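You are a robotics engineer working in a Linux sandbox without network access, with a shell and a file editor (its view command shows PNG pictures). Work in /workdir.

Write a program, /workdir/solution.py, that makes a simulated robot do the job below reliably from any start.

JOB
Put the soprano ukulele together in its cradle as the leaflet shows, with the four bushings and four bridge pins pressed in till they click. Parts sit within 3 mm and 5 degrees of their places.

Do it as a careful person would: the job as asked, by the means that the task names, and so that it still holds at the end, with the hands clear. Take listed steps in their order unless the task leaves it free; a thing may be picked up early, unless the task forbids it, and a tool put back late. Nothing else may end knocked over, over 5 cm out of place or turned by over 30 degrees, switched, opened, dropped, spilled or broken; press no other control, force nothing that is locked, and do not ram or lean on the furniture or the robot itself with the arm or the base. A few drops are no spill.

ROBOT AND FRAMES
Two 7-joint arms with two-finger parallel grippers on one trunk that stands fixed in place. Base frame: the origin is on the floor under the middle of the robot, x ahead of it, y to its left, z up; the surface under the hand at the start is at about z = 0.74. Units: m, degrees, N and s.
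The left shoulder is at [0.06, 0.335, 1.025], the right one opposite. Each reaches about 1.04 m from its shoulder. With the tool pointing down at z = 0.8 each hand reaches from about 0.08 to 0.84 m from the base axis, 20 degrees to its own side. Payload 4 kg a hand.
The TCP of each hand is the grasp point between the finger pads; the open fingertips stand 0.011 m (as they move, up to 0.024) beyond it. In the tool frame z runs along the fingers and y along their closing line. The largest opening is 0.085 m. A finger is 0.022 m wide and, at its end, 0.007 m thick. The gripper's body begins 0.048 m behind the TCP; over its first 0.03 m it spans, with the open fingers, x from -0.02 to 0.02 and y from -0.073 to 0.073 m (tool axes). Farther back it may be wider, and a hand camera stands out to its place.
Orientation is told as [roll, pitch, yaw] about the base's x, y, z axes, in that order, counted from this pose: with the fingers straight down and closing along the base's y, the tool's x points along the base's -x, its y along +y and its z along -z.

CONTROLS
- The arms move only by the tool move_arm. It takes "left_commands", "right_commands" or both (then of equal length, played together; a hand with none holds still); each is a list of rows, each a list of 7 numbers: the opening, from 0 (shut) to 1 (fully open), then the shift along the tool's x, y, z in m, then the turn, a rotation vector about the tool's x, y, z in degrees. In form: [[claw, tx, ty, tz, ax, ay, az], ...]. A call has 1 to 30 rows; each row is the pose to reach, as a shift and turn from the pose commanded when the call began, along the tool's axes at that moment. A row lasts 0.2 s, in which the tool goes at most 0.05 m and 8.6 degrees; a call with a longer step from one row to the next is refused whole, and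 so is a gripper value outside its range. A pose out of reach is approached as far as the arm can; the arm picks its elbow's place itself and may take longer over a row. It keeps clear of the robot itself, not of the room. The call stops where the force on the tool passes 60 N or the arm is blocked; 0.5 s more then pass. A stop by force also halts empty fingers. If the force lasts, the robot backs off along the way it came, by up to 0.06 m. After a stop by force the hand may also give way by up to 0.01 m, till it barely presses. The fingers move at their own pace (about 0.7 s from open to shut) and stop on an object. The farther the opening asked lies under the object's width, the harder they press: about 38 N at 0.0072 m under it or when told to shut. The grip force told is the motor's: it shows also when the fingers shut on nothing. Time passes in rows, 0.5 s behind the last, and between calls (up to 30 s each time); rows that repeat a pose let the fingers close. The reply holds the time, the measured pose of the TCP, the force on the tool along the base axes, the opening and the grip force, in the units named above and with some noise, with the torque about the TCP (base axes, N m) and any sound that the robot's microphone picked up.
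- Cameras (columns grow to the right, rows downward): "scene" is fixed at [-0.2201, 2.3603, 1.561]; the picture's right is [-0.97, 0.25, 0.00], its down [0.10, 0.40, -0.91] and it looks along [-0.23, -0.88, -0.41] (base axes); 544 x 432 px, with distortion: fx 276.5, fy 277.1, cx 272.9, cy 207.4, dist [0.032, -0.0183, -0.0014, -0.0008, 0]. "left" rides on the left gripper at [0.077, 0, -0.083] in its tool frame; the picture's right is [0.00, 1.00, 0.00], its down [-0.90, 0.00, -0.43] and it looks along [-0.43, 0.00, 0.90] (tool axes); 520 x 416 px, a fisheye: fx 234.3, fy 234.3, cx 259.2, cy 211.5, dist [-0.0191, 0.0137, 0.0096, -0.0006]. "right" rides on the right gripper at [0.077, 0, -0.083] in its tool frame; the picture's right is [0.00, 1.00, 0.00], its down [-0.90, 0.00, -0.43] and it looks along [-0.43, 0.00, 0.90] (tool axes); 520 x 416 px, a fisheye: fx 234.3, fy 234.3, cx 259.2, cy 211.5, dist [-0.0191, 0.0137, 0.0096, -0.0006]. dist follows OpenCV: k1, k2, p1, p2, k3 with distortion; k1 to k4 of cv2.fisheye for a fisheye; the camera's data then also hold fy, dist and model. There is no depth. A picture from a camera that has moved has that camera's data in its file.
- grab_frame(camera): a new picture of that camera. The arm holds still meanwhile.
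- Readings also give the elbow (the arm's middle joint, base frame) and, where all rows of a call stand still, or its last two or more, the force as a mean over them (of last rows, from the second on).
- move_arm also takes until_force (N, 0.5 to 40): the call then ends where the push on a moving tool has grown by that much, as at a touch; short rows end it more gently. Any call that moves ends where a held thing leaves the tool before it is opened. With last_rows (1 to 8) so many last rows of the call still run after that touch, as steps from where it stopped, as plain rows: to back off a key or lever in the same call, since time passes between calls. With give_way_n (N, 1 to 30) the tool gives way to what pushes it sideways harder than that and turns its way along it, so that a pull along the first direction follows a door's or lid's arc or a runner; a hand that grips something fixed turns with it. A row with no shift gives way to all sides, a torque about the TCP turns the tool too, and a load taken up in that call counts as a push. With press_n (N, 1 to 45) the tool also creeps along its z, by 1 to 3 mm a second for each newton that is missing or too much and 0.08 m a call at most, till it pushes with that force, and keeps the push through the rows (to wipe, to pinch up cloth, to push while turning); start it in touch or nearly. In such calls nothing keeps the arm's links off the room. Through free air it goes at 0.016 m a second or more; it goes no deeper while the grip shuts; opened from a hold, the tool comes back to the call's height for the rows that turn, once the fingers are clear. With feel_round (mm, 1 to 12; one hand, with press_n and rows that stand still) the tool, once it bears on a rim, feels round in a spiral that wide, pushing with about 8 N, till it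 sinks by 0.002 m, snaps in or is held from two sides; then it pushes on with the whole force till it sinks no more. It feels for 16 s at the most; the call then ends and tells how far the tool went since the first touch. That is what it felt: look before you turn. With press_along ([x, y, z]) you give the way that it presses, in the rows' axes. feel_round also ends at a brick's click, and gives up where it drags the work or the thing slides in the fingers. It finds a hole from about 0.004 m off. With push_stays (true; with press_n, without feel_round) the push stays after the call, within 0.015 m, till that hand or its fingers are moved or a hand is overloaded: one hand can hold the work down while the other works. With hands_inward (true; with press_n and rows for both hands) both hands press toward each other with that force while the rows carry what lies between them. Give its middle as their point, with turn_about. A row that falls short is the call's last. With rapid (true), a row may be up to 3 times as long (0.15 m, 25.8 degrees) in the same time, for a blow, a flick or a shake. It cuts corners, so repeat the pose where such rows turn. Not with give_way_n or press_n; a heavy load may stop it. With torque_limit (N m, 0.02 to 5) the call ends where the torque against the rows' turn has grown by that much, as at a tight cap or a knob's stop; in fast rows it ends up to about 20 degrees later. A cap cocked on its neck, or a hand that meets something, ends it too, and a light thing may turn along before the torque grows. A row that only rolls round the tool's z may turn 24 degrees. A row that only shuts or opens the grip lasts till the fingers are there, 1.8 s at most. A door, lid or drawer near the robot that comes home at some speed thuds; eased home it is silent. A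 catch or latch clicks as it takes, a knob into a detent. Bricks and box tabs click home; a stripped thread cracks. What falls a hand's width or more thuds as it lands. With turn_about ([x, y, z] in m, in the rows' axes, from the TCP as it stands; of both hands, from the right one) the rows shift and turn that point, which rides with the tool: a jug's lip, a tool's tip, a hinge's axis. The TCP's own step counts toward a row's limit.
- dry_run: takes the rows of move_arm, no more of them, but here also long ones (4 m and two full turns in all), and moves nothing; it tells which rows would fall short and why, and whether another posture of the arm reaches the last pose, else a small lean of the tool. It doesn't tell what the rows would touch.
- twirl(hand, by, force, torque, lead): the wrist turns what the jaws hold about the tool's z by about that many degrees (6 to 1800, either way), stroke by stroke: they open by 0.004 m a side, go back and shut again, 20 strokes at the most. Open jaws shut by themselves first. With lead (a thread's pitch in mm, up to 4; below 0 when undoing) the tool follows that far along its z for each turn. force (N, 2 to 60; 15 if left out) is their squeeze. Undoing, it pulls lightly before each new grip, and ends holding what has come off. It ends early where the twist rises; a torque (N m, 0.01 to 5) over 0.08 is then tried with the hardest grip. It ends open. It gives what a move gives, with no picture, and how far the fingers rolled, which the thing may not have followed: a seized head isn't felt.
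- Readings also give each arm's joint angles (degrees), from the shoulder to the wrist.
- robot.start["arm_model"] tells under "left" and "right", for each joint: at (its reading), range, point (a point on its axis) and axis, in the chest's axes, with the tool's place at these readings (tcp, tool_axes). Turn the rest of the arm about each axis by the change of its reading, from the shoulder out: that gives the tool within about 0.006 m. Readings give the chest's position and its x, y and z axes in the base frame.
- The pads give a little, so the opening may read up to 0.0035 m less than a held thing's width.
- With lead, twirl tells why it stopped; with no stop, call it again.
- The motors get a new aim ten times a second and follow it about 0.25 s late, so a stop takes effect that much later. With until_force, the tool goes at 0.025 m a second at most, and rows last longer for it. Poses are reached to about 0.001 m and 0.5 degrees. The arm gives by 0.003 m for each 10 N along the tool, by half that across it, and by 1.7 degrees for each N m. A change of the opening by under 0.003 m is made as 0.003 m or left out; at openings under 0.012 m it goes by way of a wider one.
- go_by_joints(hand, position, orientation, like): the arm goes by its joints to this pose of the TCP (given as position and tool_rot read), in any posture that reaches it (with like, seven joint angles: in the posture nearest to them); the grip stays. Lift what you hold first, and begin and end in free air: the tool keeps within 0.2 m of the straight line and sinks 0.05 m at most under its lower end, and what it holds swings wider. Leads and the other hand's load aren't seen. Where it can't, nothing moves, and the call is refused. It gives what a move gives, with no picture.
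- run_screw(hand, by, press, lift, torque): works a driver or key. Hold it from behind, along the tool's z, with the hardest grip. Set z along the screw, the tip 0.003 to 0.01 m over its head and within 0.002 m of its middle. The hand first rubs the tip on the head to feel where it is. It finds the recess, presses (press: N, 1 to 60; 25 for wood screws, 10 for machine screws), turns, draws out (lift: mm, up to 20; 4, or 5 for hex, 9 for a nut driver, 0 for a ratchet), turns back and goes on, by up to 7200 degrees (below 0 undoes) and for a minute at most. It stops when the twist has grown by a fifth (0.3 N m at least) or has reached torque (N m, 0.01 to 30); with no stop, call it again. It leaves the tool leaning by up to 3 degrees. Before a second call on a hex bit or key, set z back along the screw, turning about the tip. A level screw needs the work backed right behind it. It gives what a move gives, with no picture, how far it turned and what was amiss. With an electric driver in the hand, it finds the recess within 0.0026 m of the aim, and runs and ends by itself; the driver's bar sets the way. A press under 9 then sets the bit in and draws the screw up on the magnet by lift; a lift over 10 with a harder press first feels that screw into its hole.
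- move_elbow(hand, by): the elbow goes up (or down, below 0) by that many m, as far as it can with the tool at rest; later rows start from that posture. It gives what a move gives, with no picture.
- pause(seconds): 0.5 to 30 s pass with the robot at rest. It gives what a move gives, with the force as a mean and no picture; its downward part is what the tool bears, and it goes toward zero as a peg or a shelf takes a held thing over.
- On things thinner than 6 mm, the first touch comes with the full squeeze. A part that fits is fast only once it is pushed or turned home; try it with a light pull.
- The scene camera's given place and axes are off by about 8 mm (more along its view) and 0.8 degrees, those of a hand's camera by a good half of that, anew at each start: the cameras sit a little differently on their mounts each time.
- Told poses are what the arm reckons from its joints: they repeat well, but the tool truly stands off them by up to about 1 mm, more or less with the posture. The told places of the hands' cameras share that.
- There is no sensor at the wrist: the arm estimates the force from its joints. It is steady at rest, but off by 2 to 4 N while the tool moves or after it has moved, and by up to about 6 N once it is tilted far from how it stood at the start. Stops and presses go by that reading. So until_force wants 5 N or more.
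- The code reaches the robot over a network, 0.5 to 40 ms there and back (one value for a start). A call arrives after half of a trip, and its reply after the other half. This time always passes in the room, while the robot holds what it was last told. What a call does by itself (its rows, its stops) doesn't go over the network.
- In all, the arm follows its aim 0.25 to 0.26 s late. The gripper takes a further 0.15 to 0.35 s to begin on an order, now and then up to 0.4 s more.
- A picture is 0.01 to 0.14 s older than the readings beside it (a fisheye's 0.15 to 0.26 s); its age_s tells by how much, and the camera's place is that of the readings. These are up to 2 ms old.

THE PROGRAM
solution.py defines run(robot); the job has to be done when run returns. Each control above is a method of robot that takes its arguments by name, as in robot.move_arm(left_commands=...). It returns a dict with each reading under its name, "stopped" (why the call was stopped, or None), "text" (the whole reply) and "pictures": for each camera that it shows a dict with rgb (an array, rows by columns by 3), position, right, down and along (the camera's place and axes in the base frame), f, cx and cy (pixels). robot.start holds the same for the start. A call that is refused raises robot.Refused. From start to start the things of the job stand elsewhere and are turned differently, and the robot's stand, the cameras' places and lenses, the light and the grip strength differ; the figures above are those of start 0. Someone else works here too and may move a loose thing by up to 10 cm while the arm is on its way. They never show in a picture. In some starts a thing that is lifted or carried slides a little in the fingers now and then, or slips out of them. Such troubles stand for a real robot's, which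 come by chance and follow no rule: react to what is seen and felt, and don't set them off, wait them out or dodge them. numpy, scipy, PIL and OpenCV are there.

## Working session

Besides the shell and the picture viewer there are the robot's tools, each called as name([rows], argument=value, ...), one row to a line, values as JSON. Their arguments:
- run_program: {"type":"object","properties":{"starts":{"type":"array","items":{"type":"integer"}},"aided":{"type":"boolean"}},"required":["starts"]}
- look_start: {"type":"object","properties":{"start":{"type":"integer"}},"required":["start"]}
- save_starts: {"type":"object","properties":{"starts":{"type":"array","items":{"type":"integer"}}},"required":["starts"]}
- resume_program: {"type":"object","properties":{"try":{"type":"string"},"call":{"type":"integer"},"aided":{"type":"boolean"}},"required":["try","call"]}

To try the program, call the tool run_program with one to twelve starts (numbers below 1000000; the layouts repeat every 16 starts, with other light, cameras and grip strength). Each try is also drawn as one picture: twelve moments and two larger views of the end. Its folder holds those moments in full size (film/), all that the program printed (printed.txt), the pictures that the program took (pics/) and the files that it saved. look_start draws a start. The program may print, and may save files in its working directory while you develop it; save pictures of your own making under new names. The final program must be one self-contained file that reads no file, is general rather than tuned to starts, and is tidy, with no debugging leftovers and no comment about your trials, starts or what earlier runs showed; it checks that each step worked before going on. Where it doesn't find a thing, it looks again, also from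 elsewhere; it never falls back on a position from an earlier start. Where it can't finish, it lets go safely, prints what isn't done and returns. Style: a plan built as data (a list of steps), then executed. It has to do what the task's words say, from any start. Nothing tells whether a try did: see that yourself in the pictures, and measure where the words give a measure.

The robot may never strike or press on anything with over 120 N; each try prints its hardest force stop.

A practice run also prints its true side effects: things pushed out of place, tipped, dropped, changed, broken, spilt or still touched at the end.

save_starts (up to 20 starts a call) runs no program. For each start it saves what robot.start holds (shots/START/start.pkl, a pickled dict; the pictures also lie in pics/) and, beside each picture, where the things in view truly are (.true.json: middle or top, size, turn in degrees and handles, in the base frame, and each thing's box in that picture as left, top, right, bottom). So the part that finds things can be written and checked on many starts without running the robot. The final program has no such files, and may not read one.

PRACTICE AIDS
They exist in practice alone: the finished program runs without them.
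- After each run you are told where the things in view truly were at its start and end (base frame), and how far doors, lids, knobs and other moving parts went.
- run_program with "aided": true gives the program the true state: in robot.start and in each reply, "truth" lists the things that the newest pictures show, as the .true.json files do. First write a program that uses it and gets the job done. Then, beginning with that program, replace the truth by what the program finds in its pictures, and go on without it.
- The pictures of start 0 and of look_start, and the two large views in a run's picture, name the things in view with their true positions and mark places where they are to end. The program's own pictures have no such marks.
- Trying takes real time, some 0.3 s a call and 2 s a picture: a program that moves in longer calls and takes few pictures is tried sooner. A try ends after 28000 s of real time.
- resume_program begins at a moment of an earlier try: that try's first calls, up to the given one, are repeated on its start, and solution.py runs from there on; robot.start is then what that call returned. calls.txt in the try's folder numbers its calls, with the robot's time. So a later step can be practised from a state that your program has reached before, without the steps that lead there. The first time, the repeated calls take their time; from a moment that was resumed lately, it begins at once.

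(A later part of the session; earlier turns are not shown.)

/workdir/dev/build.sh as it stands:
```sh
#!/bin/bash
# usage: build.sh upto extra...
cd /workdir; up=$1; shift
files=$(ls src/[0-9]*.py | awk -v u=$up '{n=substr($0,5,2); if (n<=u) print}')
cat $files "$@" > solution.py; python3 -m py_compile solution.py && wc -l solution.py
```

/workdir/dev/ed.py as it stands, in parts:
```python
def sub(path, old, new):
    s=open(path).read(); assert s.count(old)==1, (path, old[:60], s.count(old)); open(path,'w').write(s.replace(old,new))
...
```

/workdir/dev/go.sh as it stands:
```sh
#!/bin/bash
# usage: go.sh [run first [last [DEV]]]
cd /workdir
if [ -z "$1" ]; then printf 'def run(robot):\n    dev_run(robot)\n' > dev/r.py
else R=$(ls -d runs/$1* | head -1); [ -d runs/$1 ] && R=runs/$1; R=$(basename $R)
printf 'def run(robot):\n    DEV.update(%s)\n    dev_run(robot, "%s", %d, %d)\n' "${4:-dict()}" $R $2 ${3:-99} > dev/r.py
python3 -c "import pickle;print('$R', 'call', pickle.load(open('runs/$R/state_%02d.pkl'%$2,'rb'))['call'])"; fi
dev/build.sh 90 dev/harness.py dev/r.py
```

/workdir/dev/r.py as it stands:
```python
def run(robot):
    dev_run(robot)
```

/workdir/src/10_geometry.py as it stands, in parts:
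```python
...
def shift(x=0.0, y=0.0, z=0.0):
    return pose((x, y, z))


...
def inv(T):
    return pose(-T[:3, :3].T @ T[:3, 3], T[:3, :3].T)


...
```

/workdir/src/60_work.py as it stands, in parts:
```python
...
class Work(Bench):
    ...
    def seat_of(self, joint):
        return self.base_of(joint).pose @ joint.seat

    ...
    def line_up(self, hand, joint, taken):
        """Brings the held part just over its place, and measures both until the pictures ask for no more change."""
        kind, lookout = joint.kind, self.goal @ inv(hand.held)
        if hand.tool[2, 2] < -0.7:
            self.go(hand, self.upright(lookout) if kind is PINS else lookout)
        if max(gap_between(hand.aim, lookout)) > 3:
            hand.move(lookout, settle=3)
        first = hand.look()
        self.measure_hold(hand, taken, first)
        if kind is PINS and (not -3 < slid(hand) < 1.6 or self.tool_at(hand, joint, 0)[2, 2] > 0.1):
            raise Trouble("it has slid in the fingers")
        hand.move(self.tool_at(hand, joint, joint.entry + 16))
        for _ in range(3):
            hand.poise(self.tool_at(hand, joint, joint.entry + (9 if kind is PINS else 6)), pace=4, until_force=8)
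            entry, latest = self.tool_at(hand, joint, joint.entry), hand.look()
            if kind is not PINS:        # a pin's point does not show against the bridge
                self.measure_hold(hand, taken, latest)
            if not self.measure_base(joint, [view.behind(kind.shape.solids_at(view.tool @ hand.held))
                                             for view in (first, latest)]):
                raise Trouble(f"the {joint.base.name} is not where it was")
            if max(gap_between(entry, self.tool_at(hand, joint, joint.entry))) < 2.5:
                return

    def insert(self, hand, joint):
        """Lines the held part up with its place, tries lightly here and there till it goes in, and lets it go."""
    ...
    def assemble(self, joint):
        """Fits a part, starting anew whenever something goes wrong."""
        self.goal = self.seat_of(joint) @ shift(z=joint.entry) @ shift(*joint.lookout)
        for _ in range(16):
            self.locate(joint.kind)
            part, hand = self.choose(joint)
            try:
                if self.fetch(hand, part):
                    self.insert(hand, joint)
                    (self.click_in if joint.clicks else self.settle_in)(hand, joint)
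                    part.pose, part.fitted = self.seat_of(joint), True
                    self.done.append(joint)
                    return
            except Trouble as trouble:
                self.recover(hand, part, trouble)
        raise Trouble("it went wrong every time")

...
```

```bash
cd /workdir && cat src/40_hand.py | sed -n 1,260p; cat src/90_run.py
```

```text
# ---------------------------------------------------------------- arms and hands

class Trouble(Exception):
    """A step did not work out."""


class Short(Trouble):
    """A hand did not get where it was sent."""


class Lost(Trouble):
    """A part is not where it was thought to be."""


class Doubtful(Lost):
    """What was taken for a part may be none."""


class Stuck(Trouble):
    """A part is in its place, but will not go home."""


def hand_underside(opening):
    """Points, in the tool's frame, on those faces of the hand that look toward its fingertips."""
    tip, half = fingertip(opening), opening / 2
    faces = [(-12, 12, half, half + 8.5, tip), (-10, 10, half, half + 15, tip - 5), (-12, 12, half, half + 21, tip - 14),
             (-13, 13, half, half + 25, tip - 24), (-15, 15, 0, half + 29, tip - 34), (-20, 20, 0, half + 37, tip - 44),
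             (-21, 21, 0, 74, -48), (0, 102, 0, 26, -58), (-62, 0, 0, 40, -78)]
    return np.array([(x, side * y, z) for x0, x1, y0, y1, z in faces for side in (-1, 1)
                     for x in np.linspace(x0, x1, 9) for y in np.linspace(y0, y1, 7)])


def between_pads(opening):
    """Points, in the tool's frame, that the pads sweep through beside what they close on."""
    return np.array(list(product((-11, -7, 7, 11), np.linspace(-opening / 2, opening / 2, 9),
                                 fingertip(opening) - np.array([0, 12, 24]))))


class Arm:
    """The joints of one arm, for choosing postures that are far from their limits."""

    EASY = np.array([-10, 55, -35, 70, 30, 65, 0])
    SCALE = np.array([120, 120, 50, 200, 80, 200, 500])
    LOW = np.array([-110, 0, -110, 24, -120, 22, -155])
    HIGH = np.array([90, 95, 60, 130, 120, 102, 155])

    def __init__(self, model, chest):
        self.at, self.range = np.array(model["at"]), np.array(model["range"])
        self.points = np.array(model["point"]) * 1000 + chest
        self.axes = unit(np.array(model["axis"]))
        self.tool = pose(np.array(model["tcp"]) * 1000 + chest,
                         Rotation.from_matrix(np.array(model["tool_axes"]).T).as_matrix())
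        self.shoulder = self.points[1]
        self.wrist = apply(inv(self.tool), self.points[5])
        self.hand_sense = np.sign(self.axes[6] @ self.tool[:3, 2])

    def forward(self, joints):
        T = np.eye(4)
        for point, axis, angle in zip(self.points, self.axes, joints - self.at):
            step = turn(axis, angle)
            step[:3, 3] = point - step[:3, :3] @ point
            T = T @ step
        return T @ self.tool

    def stretch(self, tool):
        """How far the wrist is from the shoulder."""
        return norm(apply(tool, self.wrist) - self.shoulder)

    def reaches(self, tool):
        """Whether it gets to a pose of the tool in a posture that is not too awkward."""
        return self.stretch(tool) < 716 and self.posture(tool)[1] < 5

    def posture(self, tool, seeds=None):
        """The easiest joint angles for a pose of the tool, and how awkward they are."""
        def strain(joints):
            miss = as_six(inv(tool) @ self.forward(joints))
            beyond = np.maximum(self.LOW - joints, 0) + np.maximum(joints - self.HIGH, 0)
            return np.r_[miss[:3], 3 * miss[3:], (joints - self.EASY) / self.SCALE, beyond / 8]

        if seeds is None:
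            seeds = [np.r_[self.EASY[:6], roll] for roll in (-120, 0, 120)]
        low, high = self.range[:, 0] + 3, self.range[:, 1] - 3
        best = min((optimize.least_squares(strain, np.clip(seed, low + 1, high - 1), bounds=(low, high),
                                           ftol=1e-3, max_nfev=40) for seed in seeds), key=lambda r: r.cost)
        return best.x, 2 * best.cost


class Hand:
    """One arm with its gripper and camera."""

    def __init__(self, robot, side):
        self.robot, self.side = robot, side
        start = robot.start
        self.arm = Arm(start["arm_model"][side], np.array(start["chest position"]) * 1000)
        self.offset = np.zeros(3)       # from the arm's readings to the places told for its camera
        self.balance = np.ones(3)
        self.clicked = False
        self.load = self.held = None    # the part that it holds, and that part's pose in the tool's frame
        self.least_gap = 0.0            # a narrower gap means that it has lost the part
        self.read(start)
        self.aim, self.opening = self.tool, min(self.gap, 85)
        self.first_view = View(start["pictures"][side], self)
        self.told_mount = inv(self.tool) @ self.first_view.told
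        self.mount = self.told_mount

    def read(self, reply):
        rotation = Rotation.from_euler("xyz", reply[f"{self.side}_tool_rot"], degrees=True).as_matrix()
        self.tool = pose(np.array(reply[f"{self.side}_position"]) * 1000 + self.offset, rotation) @ DOWN
        self.gap = reply[f"{self.side}_finger_gap"] * 1000
        self.force = np.array(reply[f"{self.side}_ft_force"])
        self.joints = np.array(reply[f"{self.side}_joint angles"])
        self.elbow = reply[f"{self.side}_elbow"][2] * 1000
        self.reply = reply
        self.clicked |= bool(re.search(r"heard:.*(snap|click)", reply.get("text", "")))
        return reply

    def order(self, control, **arguments):
        try:
            return self.read(control(**arguments))
        except self.robot.Refused as refusal:
            raise Trouble(f"the robot refused a move ({refusal})") from None

    def look(self):
        view = View(self.robot.grab_frame(camera=self.side)["pictures"][self.side], self)
        self.tool = view.tool
        return view

    def learn_told_mount(self, readings, views):
        """Finds how the places told for the camera follow from the arm's readings."""
        terms = np.vstack([np.c_[T[:3, :3], np.eye(3)] for T in readings] + [0.05 * np.eye(6)[3:]])
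        gaps = np.concatenate([view.told[:3, 3] - T[:3, 3] for T, view in zip(readings, views)] + [np.zeros(3)])
        answer = np.linalg.lstsq(terms, gaps, rcond=None)[0]
        turns = Rotation.from_matrix([(inv(T) @ view.told)[:3, :3] for T, view in zip(readings, views)])
        self.told_mount = self.mount = pose(answer[:3], turns.mean().as_matrix())
        self.offset, self.aim = self.offset + answer[3:], pose(answer[3:]) @ self.aim
        self.tool = views[-1].tool

    def play(self, path, gain=0.4, **options):
        """Runs rows through some poses, and keeps track of the pose that the arm now aims at.

        gain says how far to go by the readings for that; it is 0 if the tool may end up resting on something.
        """
        rows = [[self.opening / 85, *(as_six(inv(self.aim) @ T) * [0.001, 0.001, 0.001, 1, 1, 1]).tolist()]
                for T in path]
        reply = self.order(self.robot.move_arm, **{f"{self.side}_commands": rows}, **options)
        sinking, self.aim = path[-1][2, 3] < self.aim[2, 3] + 2, path[-1]
        if reply["stopped"]:
            self.aim = self.tool
        elif gain and norm(self.force) < 10:
            off = as_six(inv(self.aim) @ self.tool)
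            self.aim = self.aim @ nudge(off * (1.0 if norm(off[:3]) > 0.9 or norm(off[3:]) > 1 else gain))
        if self.load and (self.gap < self.least_gap or "left the tool" in str(reply["stopped"])):
            self.load = None
            raise Lost("it slipped out of the fingers")
        if sinking and "leant on" in reply["text"]:
            raise Trouble(f"the {self.side} arm touches something")
        return reply

    def follow(self, path, **options):
        """Goes through some poses, until it is stopped or falls short."""
        for first in range(0, len(path), 30):
            rows = path[first:first + 30]
            reply = self.play(rows, **options)
            distance, angle = gap_between(self.tool, rows[-1])
            if reply["stopped"] or distance > 12 or angle > 1.5:
                break

    def way_to(self, target, pace=35.0, swing=7.0):
        """Poses along the straight way to a pose, so many millimetres and degrees apart.

        It rolls the way round that the last joint allows.
        """
        way = inv(self.aim) @ target
        roll = roll_of(way)
        tilt = as_six(way @ turn(Z, -roll))
        if abs(roll) > 90 or abs(roll) > 10 and abs(self.joints[6] + self.arm.hand_sense * roll) > 110:
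            wanted = self.arm.hand_sense * (self.arm.posture(target)[0][6] - self.joints[6])
            roll += 360.0 * round((wanted - roll) / 360)
        count = int(np.ceil(max(norm(tilt[:3]) / pace, np.hypot(norm(tilt[3:]), roll) / swing, 1e-3)))
        return [self.aim @ nudge(tilt * k / count) @ turn(Z, roll * k / count) for k in range(1, count + 1)]

    def move(self, target, opening=None, pace=35.0, settle=1, **options):
        """Goes straight to a pose, and stays there for some rows to settle."""
        if opening is not None:
            self.opening = opening
        self.follow(self.way_to(target, pace) + [target] * settle, **options)

    def poise(self, target, **options):
        """Goes to a pose as exactly as it can, with the elbow well above the bench."""
        self.move(target, settle=2, **options)
        if self.elbow < self.arm.shoulder[2] - 60:
            self.order(self.robot.move_elbow, hand=self.side, by=0.1)
            note("elbow", self.elbow, self.joints, as_six(inv(target) @ self.tool))
        for _ in range(3):
            if gap_between(self.tool, target)[0] > 0.35 and not self.reply["stopped"]:
                self.play([target] * 2, gain=0.7)

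    def travel(self, target, height, opening=None):
        """Goes up to a height, over to a pose and down to it."""
        if self.tool[2, 3] < height - 3:
            self.move(self.in_reach(at_height(self.aim, height), 719), settle=0)
        over = self.in_reach(at_height(target, max(height, target[2, 3])), 719)
        if max(gap_between(self.aim, over)) > 3:
            self.move(over, opening, settle=0)
        if gap_between(self.tool, over)[1] > 3 and not self.reply["stopped"]:
            note("JUMP", self.joints, gap_between(self.tool, over))
            self.rise(70)
            self.jump(self.in_reach(shift(z=70) @ over))
        self.move(target, opening, pace=20, settle=3)
        if gap_between(self.tool, target)[0] > 5 or gap_between(self.tool, target)[1] > 3:
            raise Short(f"the {self.side} hand did not get where it was sent")

    def jump(self, target, joints=None):
        """Goes by its joints to a pose, in an easy posture."""
        if joints is None:
            joints = self.arm.posture(target)[0]
        angles = Rotation.from_matrix((target @ DOWN)[:3, :3]).as_euler("xyz", degrees=True)
        self.order(self.robot.go_by_joints, hand=self.side, orientation=angles.tolist(), like=joints.tolist(),
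                   position=((target[:3, 3] - self.offset) / 1000).tolist())
        self.aim = self.tool

    def fingers(self, opening):
        self.opening, self.load = min(opening, 85), None
        self.play([self.aim] * 2)

    def lower(self, target, force=7.0, pace=1.5, **options):
        """Goes to a pose until it meets some force, and tells how far above the pose it stands."""
        self.move(target, pace=pace, until_force=force, **options)
        return self.tool[2, 3] - target[2, 3]

    def feel(self, target):
        """Sets the fingertips lightly on what lies a little above a pose, and tells how far above it they stand."""
        self.lower(target, 6, pace=3, gain=0)
        for _ in range(8):
            if self.lower(shift(z=-3) @ self.tool, 6, pace=1, gain=0) > 1.7 or self.tool[2, 3] < target[2, 3] - 2:
                break
        return self.tool[2, 3] - target[2, 3]

    def rise(self, distance, pace=20.0, **options):
        self.move(self.in_reach(shift(z=distance) @ self.tool, 719), pace=pace, **options)

    def in_reach(self, tool, stretch=700):
        """The pose, drawn level toward the shoulder as far as needed."""
        while self.arm.stretch(tool) > stretch:
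            tool = pose(5 * unit((self.arm.shoulder - apply(tool, self.arm.wrist)) * (1, 1, 0))) @ tool
        return tool

    def leaning(self, tool, pivot, stretch=716, pitching=6):
        """The pose, leaned about a point of the tool as far as needed to reach it, mostly by pitching."""
        def leaned(angles):
            return tool @ about(pivot, nudge(np.r_[0, 0, 0, angles, 0]))

        angles = np.zeros(2)
        while self.arm.stretch(leaned(angles)) > stretch and norm(angles) < 40:
            slope = np.array([self.arm.stretch(leaned(angles + d)) - self.arm.stretch(leaned(angles))
                              for d in 0.1 * np.eye(2)])
            angles -= 0.25 * unit(slope * (1, pitching))
        return leaned(angles)


# ---------------------------------------------------------------- the plan

def make_plan():
    """The steps in the leaflet's order, each as (what it achieves, action, arguments)."""
    beside, short = (-45, 0, 22), (-60, 0, 22)
    joints = [
        Joint("the neck", NECKS, BODIES, BODY, shift(0, -73.2, 0), entry=39, guided=12, lookout=beside, push_at=-12),
        Joint("the fretboard", FRETBOARDS, NECKS, NECK, shift(0, -171.6, 5), entry=5.6, guided=4.5, lookout=beside,
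              push_at=112),
        Joint("the nut", NUTS, NECKS, HEAD, shift(0, -175.05, 7.4), entry=8.6, guided=2.3, drop=5.5),
        *[Joint(f"bushing {n}", BUSHINGS, NECKS, HEAD, shift(x, y, 3.5), entry=15, guided=11, release=1.8, clicks=True)
          for n, (x, y) in enumerate(POSTS, 1)],
        Joint("the bridge", BRIDGES, BODIES, BODY, shift(0, 107, 8), entry=6, guided=2.5, lookout=short),
        Joint("the saddle", SADDLES, BRIDGES, BRIDGE, shift(0, -6.95, 4.5), entry=5.5, guided=2.5, lookout=short),
        *[Joint(f"pin {n}", PINS, BRIDGES, BRIDGE, shift(x, 5, 4.9) @ turn(Z, 5), entry=16.3, guided=9.2,
                lookout=(0, -12, 28), release=7, clicks=True) for n, x in enumerate(STRINGS[::-1], 1)],
    ]
    return [
        ("find the body", Work.find_body),
        ("tune the left camera", Work.tune_camera, "left"),
        ("look over the left half of the bench", Work.survey, "left"),
        ("tune the right camera", Work.tune_camera, "right"),
        ("look over the right half of the bench", Work.survey, "right"),
        ("find the parts", Work.take_stock),
        ("make way for the neck", Work.make_way, joints[0]),
        *[(f"fit {joint.name}", Work.assemble, joint) for joint in joints],
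        ("check the nut and the fretboard", Work.check, joints[2], joints[1]),
        ("check the saddle", Work.check, joints[8]),
        ("take the hands away", Work.stand_clear),
    ]


def attempt(work, what, action, *arguments):
    """Carries out a step, once more if there is hope; tells whether it worked."""
    for _ in range(2):
        try:
            action(work, *arguments)
            return True
        except Exception as trouble:
            print(f"Could not {what}: {trouble}.")
            with suppress(Trouble):
                work.stand_clear()
            if isinstance(trouble, Stuck):
                break
    return False


def run(robot):
    work, plan = Work(robot), make_plan()
    for number, step in enumerate(plan):
        if not attempt(work, *step):
            print("Not done:", "; ".join(what for what, *_ in plan[number:]))
            return
    print("The ukulele is put together.")
```

```bash
cd /workdir && cat dev/ed.py | head -30 && python3 - <<'E'
import sys; sys.path.insert(0,'dev')
from ed import *
sub('src/60_work.py','''        kind, lookout = joint.kind, self.goal @ inv(hand.held)
''','''        kind, lookout = joint.kind, self.seat_of(joint) @ shift(z=joint.entry) @ shift(*joint.lookout) @ inv(hand.held)
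''')
sub('src/60_work.py','''self.goal = self.seat_of(joint) @ shift(z=joint.entry) @ shift(*joint.lookout)''','''self.goal = self.seat_of(joint) @ shift(z=joint.entry + 22)''')
E
cat dev/r_fb.py; cat dev/harness.py | head -120
```

```text
def sub(path, old, new):
    s=open(path).read(); assert s.count(old)==1, (path, old[:60], s.count(old)); open(path,'w').write(s.replace(old,new))
def between(path, a, b, new):
    s=open(path).read(); i=s.index(a); j=s.index(b,i) if b else len(s); open(path,'w').write(s[:i]+new+s[j:])
def run(robot):
    rng = np.random.default_rng(int(abs(sum(robot.start['left_position'])) * 1e4) + SEED); u = rng.uniform; s = lambda: rng.choice([-1, 1])
    DEV['drop'] = {'the fretboard': [(u(95, 135), u(-40, 60), 5), int(rng.integers(0, 14))]}
    DEV['skip'] = SKIP; DEV['quiet'] = True; note('DROPS', DEV['drop'])
    dev_run(robot, None, 0, LAST)
SEED = 5
SKIP, LAST = (), 8


# ---- dev harness
import pickle as _pk, time as _tm, traceback as _tb, sys as _sys, io as _io
np.set_printoptions(precision=2, suppress=True, linewidth=200)
LOG = []; DEV = {}; _NOTES = open('notes.txt', 'w'); _R = {}; _TRACE = open('trace.txt', 'w')
def _fmt(a):
    if isinstance(a, (float, np.floating)): return '%.2f' % a
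    return str(a)
def note(*a):
    a = list(a)
    for i, x in enumerate(a):
        if isinstance(x, Fit):
            G = a[i + 1]; axes = a[i + 2] if len(a) > i + 2 else G
            a = a[:i] + [as_six(inv(axes) @ x.pose @ inv(G) @ axes), x.scores, '#%d' % (len(LOG) - 1)]
            LOG[-1].setdefault('fits', []).append((a[0], a[1], x.pose, G)); break
    r = _R.get('r')
    _NOTES.write('%4d %6.1f ' % (r.n if r else 0, r.t if r else 0) + ' '.join(map(_fmt, a)) + '\n'); _NOTES.flush()
_print = print
def print(*a):
    if not DEV.get('quiet') or a[0].startswith('Could'): _print(*a)
    note('PRINT', *a)
def _logged_look(self):
    g = self.robot.grab_frame(camera=self.side)
    view = View(g['pictures'][self.side], self)
    self.tool = view.tool
    view.entry = dict(side=self.side, pic=g['pictures'][self.side], gap=self.gap, truth=g.get('truth'), mount=self.mount, told_mount=self.told_mount, balance=self.balance, t=self.reply.get('t'), n=len(LOG))
    LOG.append(view.entry)
    return view
Hand.look = _logged_look
def dump(**more):
    _pk.dump((LOG, more), open('log.pkl', 'wb'))
def truth(reply, name):
    return [(t['centre'], t['yaw'], t['tilt']) for t in reply.get('truth') or [] if name in t['name']]
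_T0 = _tm.time()
class _TimeUp(BaseException): pass
class _Counting:
    """wraps the robot: counts calls, notes sounds and stops"""
    def __init__(s, robot): s._r = robot; s.n = 0; s.t = 0; s.start = robot.start; s.Refused = robot.Refused; _R['r'] = s
    def __getattr__(s, k):
        f = getattr(s._r, k)
        def g(*a, **kw):
            if _tm.time() - _T0 > DEV.get('limit', 1500): raise _TimeUp()
            r = f(*a, **kw); s.n += 1; s.t = r.get('t', s.t)
            ex = [l[:230] for l in r['text'].split('\n') if not l.startswith(('left_', 'right_', 'chest', 't:')) and 'joints allow' not in l and 'changed by as much' not in l and k != 'grab_frame']
            if ex: note('   >', *ex)
            side = 'left' if 'left_commands' in kw or kw.get('hand') == 'left' else 'right'
            if k != 'grab_frame':
                rows = kw.get(side + '_commands', [[0]])
                _TRACE.write('%4d %6.1f %s %s rows %d open %.1f %s | pos %s rot %s gap %.1f grip %.0f F %s elb %.0f j %s\n' % (s.n, s.t, k[:5], side[0], len(rows), rows[-1][0] * 85,
                    {a: b for a, b in kw.items() if a in ('until_force', 'press_n')} or '', np.array(r[side + '_position']) * 1000, np.array(r[side + '_tool_rot']),
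                    r[side + '_finger_gap'] * 1000, r[side + '_grip_force'], np.array(r[side + '_ft_force']), r[side + '_elbow'][2] * 1000, np.round(r[side + '_joint angles']).astype(int))); _TRACE.flush()
            return r
        return g
def _kinds(): return {k.name: k for k in KINDS + [BODIES]} | {k.name + str(k.forms.index(k)): k for k in TOPPLED}
def _kname(k): return k.name + (str(k.forms.index(k)) if k.righted else '')
def save_state(b, plan, name):
    P = lambda p: (_kname(p.kind), p.pose, p.fitted)
    d = dict(board=b.board, body=b.body.pose if b.body else None, parts=[P(p) for p in b.parts], call=_R['r'].n,
             joints={s[0]: b.parts.index(s[2].part) for s in plan if s[1] is Work.assemble and s[2].part in b.parts},
             hands={k: {a: v for a, v in h.__dict__.items() if a not in ('robot', 'reply', 'first_view', 'arm', 'load')} | {'arm': h.arm.__dict__} for k, h in b.hands.items()})
    _pk.dump(d, open('state_%s.pkl' % name, 'wb'))
def load_state(robot, plan, path):
    d = _pk.load(open(path, 'rb')); b = Work.__new__(Work); K = _kinds()
    b.board = d['board']; b.body = None if d['body'] is None else Part(BODIES, d['body'], True); b.doubts = []; b.views = []; b.done = []; b.failed = []; b.bias = {}; b.goal = np.eye(4)
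    b.parts = [Part(K[n], T, f) for n, T, f in d['parts']]; b.hands = {}; robot.n = d['call']
    for s in plan:
        if s[0] in d['joints']: s[2].part = b.parts[d['joints'][s[0]]]; b.done += [s[2]] * s[2].part.fitted
    r = robot.pause(seconds=0.5)
    for k, hd in d['hands'].items():
        h = Hand.__new__(Hand); h.__dict__.update(hd); h.arm = Arm.__new__(Arm); h.arm.__dict__.update(hd['arm']); h.robot = robot; h.load = h.held = None; h.read(r); b.hands[k] = h
    return b
class _Dropped(BaseException): pass
_play = Hand.play
def _dropping_play(self, path, gain=0.4, **options):
    """dev only: opens the fingers after so many rows of a carry"""
    k = DEV.get('rows')
    if k is None or not self.load: return _play(self, path, gain, **options)
    if options: k = 0; path = [self.aim]
    if k >= len(path):
        DEV['rows'] -= len(path); return _play(self, path, gain, **options)
    k = min(k, 26); DEV['rows'] = None; path = (path + [path[-1]] * 4)[:k + 4]
    rows = [[(self.opening if i < k else min(self.gap + 12, 85)) / 85, *(as_six(inv(self.aim) @ T) * [0.001, 0.001, 0.001, 1, 1, 1]).tolist()] for i, T in enumerate(path)]
    self.read(self.robot.move_arm(**{self.side + '_commands': rows})); self.aim = self.tool; part = self.load; self.load = None; self.opening = self.gap
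    raise _Dropped(self, part)
Hand.play = _dropping_play
_insert = Work.insert
def _flagged_insert(self, hand, joint):
    todo = DEV.get('drop', {}).get(joint.name)
    if todo is not None and DEV.pop('pending', None): note('RECOVERED', joint.name)
    if todo and isinstance(todo[0], tuple):
        spot = apply(self.board, todo.pop(0)); T = pose(spot - apply(hand.tool @ hand.held, hand.load.kind.shape.middle)) @ hand.tool
        T = hand.in_reach(T, 712); R = self.relief(without=hand.load)
        while not R.leaves_room(shift(z=-4) @ T, hand.gap + 12) or R.gap(apply(T @ hand.held, hand.load.kind.shape.bulk)) < 4: T = shift(z=2) @ T
        self.go(hand, T); part = hand.load; hand.fingers(hand.gap + 12); raise _Dropped(hand, part)
    if todo:
        if joint.name in DEV.setdefault('origin', {}): self.go(hand, hand.in_reach(shift(z=15) @ DEV['origin'][joint.name] @ inv(hand.held), 705))
        else: DEV['origin'][joint.name] = hand.tool @ hand.held
        DEV['rows'] = todo.pop(0)
    try: return _insert(self, hand, joint)
    finally: DEV['rows'] = None
Work.insert = _flagged_insert
def _with_drops(action, work, *a):
    while True:
        try: return action(work, *a)
        except _Dropped as d:
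            DEV['pending'] = True; work.recover(*d.args, Lost('DROPPED'))
def _truths(name, entries, board):
    T = {}
    for e in entries:
        for t in e['truth'] or []:
            if t['name'].endswith(name): T[tuple(apply(inv(board), np.array(t['centre']) * 1000).round().astype(int).tolist())] = (round(t['yaw'] + 90), t['tilt'])
    return T
def _belief(w, p): return '%s %s yaw %.0f sure %.2f' % (_kname(p.kind), apply(inv(w.board), p.middle).round(), heading(p.pose[:, 0]), p.sureness)
_search = Work.search_near
def _noted_search(self, kind, point):
    n = len(self.parts); k = len(LOG); t0 = _tm.time(); _search(self, kind, point)
    note('SEARCH', [_belief(self, p) for p in self.parts[n:]], 'truth', _truths(kind.name, LOG[k:], self.board), '#%d' % (k + 1), 'views', len(LOG) - k, 'real %.0f' % (_tm.time() - t0))
Work.search_near = _noted_search
_locate = Work.locate
```

```bash
cd /workdir && dev/build.sh 90 dev/harness.py dev/r_fb.py
```

```text
2331 solution.py
```

run_program(starts=[13,1,19], aided=true)

```text
start 13: the program ran to its end; ended at 281 s after 184 calls; force stops 0; side effects: none; picture: runs/056_start13/film.png
truly, at the start (base frame, m): ukulele neck middle [0.778, -0.225, 0.779], turned -90.0 degrees; fretboard middle [0.785, 0.071, 0.765], turned -90.0 degrees; bone nut middle [0.775, -0.415, 0.766], turned -90.0 degrees; bridge middle [0.77, 0.25, 0.765], turned -90.0 degrees; bone saddle middle [0.61, 0.21, 0.766], turned -90.0 degrees; bridge pin middle [0.559, 0.307, 0.743], turned 84.0 degrees; bridge pin middle [0.556, 0.247, 0.756], turned 176.0 degrees; bridge pin middle [0.511, 0.179, 0.743], turned 128.0 degrees; tuner bushing middle [0.58, -0.38, 0.764], turned -90.0 degrees; tuner bushing middle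 [0.61, -0.425, 0.764], turned -90.0 degrees; tuner bushing middle [0.64, -0.38, 0.764], turned -90.0 degrees; tuner bushing middle [0.67, -0.425, 0.764], turned -90.0 degrees; soprano ukulele body middle [0.633, 0.055, 0.784], turned -90.0 degrees; ukulele workboard middle [0.685, -0.08, 0.767], turned -90.0 degrees
truly, at the end (base frame, m): ukulele neck middle [0.632, -0.19, 0.794], turned -90.0 degrees; fretboard middle [0.633, -0.129, 0.81], turned -91.0 degrees; bone nut middle [0.775, -0.415, 0.766], turned -90.0 degrees; bridge middle [0.77, 0.25, 0.765], turned -90.0 degrees; bridge pin middle [0.511, 0.179, 0.743], turned 128.0 degrees; tuner bushing middle [0.58, -0.38, 0.764], turned -90.0 degrees; tuner bushing middle [0.61, -0.425, 0.764], turned -90.0 degrees; tuner bushing middle [0.64, -0.38, 0.764], turned -90.0 degrees; tuner bushing middle [0.67, -0.425, 0.764], turned -90.0 degrees; ukulele workboard middle [0.685, -0.08, 0.767], turned -90.0 degrees; soprano ukulele body middle [0.633, 0.055, 0.784], turned -90.0 degrees; pedalboard middle [0.575, -0.08, 0.617], turned -90.0 degrees; ukulele leaflet middle [0.952, -0.044, 0.873], turned -91.0 degrees; care kit box middle [0.575, -0.033, 0.449], turned -180.0 degrees; packing board middle [0.575, -0.08, 0.441], turned -90.0 degrees; teal t-shirt middle [0.658, -0.73, 0.772], its own corners (two of the hem, then the upper outer ends) [[0.579, -0.735, 0.741], [0.651, -0.726, 0.741], [0.708, -0.829, 0.741], [0.604, -0.654, 0.741]], the middle of its top edge [0.742, -0.753, 0.745], 20% lying open
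truly, parts that move: care kit box inner wall turns from 90 (shut) to 0 (open) degrees: 0 at the start, 0 to 0 on the way, 0 at the end; care kit box front wall turns from 90 (shut) to 0 (open) degrees: -0 at the start, -0 to -0 on the way, -0 at the end; care kit box right back ear turns from 90 (shut) to 0 (open) degrees: 0 at the start, 0 to 0 on the way, 0 at the end; care kit box right side turns from 90 (shut) to 0 (open) degrees: 0 at the start, 0 to 0 on the way, 0 at the end

start 1: the program ran to its end; ended at 413 s after 242 calls; force stops 0; side effects: none; picture: runs/056_start1/film.png
truly, at the start (base frame, m): ukulele neck middle [0.778, -0.226, 0.779], turned -90.0 degrees; fretboard middle [0.785, 0.07, 0.765], turned -90.0 degrees; bone nut middle [0.775, -0.415, 0.766], turned -90.0 degrees; bridge middle [0.77, 0.25, 0.765], turned -90.0 degrees; bone saddle middle [0.61, 0.21, 0.766], turned -90.0 degrees; bridge pin middle [0.504, 0.289, 0.743], turned 54.0 degrees; bridge pin middle [0.51, 0.244, 0.743], turned 180.0 degrees; bridge pin middle [0.612, 0.285, 0.756], turned 142.0 degrees; tuner bushing middle [0.58, -0.38, 0.764], turned -90.0 degrees; tuner bushing middle [0.61, -0.425, 0.764], turned -90.0 degrees; tuner bushing middle [0.64, -0.38, 0.764], turned -90.0 degrees; soprano ukulele body middle [0.633, 0.055, 0.784], turned -90.0 degrees; ukulele workboard middle [0.685, -0.08, 0.767], turned -90.0 degrees
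truly, at the end (base frame, m): ukulele neck middle [0.633, -0.19, 0.794], turned -90.0 degrees; fretboard middle [0.633, -0.128, 0.81], turned -90.0 degrees; bone nut middle [0.775, -0.415, 0.766], turned -90.0 degrees; bridge middle [0.77, 0.25, 0.765], turned -90.0 degrees; tuner bushing middle [0.58, -0.38, 0.764], turned -90.0 degrees; tuner bushing middle [0.61, -0.425, 0.764], turned -90.0 degrees; tuner bushing middle [0.64, -0.38, 0.764], turned -90.0 degrees; tuner bushing middle [0.67, -0.425, 0.764], turned -90.0 degrees; ukulele workboard middle [0.685, -0.08, 0.767], turned -90.0 degrees; soprano ukulele body middle [0.633, 0.056, 0.784], turned -90.0 degrees; ukulele leaflet middle [0.969, -0.088, 0.873], turned -90.0 degrees; teal t-shirt middle [0.658, -0.731, 0.772], its own corners (two of the hem, then the upper outer ends) [[0.579, -0.735, 0.741], [0.651, -0.727, 0.741], [0.707, -0.829, 0.741], [0.603, -0.654, 0.741]], the middle of its top edge [0.742, -0.753, 0.745], 20% lying open

start 19: the program ran to its end; ended at 367 s after 223 calls; force stops 0; side effects: none; picture: runs/056_start19/film.png
truly, at the start (base frame, m): ukulele neck middle [0.728, -0.175, 0.779], turned -90.0 degrees; fretboard middle [0.735, 0.121, 0.765], turned -90.0 degrees; bone nut middle [0.725, -0.365, 0.766], turned -90.0 degrees; bridge middle [0.72, 0.3, 0.765], turned -90.0 degrees; bone saddle middle [0.56, 0.26, 0.766], turned -90.0 degrees; bridge pin middle [0.455, 0.364, 0.743], turned 66.0 degrees; tuner bushing middle [0.53, -0.33, 0.764], turned -90.0 degrees; tuner bushing middle [0.56, -0.375, 0.764], turned -90.0 degrees; tuner bushing middle [0.59, -0.33, 0.764], turned -90.0 degrees; tuner bushing middle [0.62, -0.375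, 0.764], turned -90.0 degrees; soprano ukulele body middle [0.583, 0.105, 0.784], turned -90.0 degrees; ukulele workboard middle [0.635, -0.03, 0.767], turned -90.0 degrees
truly, at the end (base frame, m): ukulele neck middle [0.583, -0.14, 0.794], turned -90.0 degrees; fretboard middle [0.583, -0.077, 0.81], turned -90.0 degrees; bone nut middle [0.725, -0.365, 0.766], turned -90.0 degrees; bridge middle [0.72, 0.3, 0.765], turned -90.0 degrees; bridge pin middle [0.583, 0.4, 0.743], turned 62.0 degrees; tuner bushing middle [0.53, -0.33, 0.764], turned -90.0 degrees; tuner bushing middle [0.56, -0.375, 0.764], turned -90.0 degrees; tuner bushing middle [0.59, -0.33, 0.764], turned -90.0 degrees; tuner bushing middle [0.62, -0.375, 0.764], turned -90.0 degrees; ukulele workboard middle [0.635, -0.03, 0.767], turned -90.0 degrees; soprano ukulele body middle [0.583, 0.105, 0.784], turned -90.0 degrees; ukulele leaflet middle [0.913, 0.041, 0.873], turned -90.0 degrees; teal t-shirt middle [0.608, -0.68, 0.772], its own corners (two of the hem, then the upper outer ends) [[0.529, -0.685, 0.741], [0.601, -0.676, 0.741], [0.658, -0.779, 0.741], [0.554, -0.604, 0.741]], the middle of its top edge [0.692, -0.703, 0.745], 20% lying open
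```

```bash
cd /workdir && cp -r src /tmp/src_056 && dev/go.sh
```

```text
2326 solution.py
```

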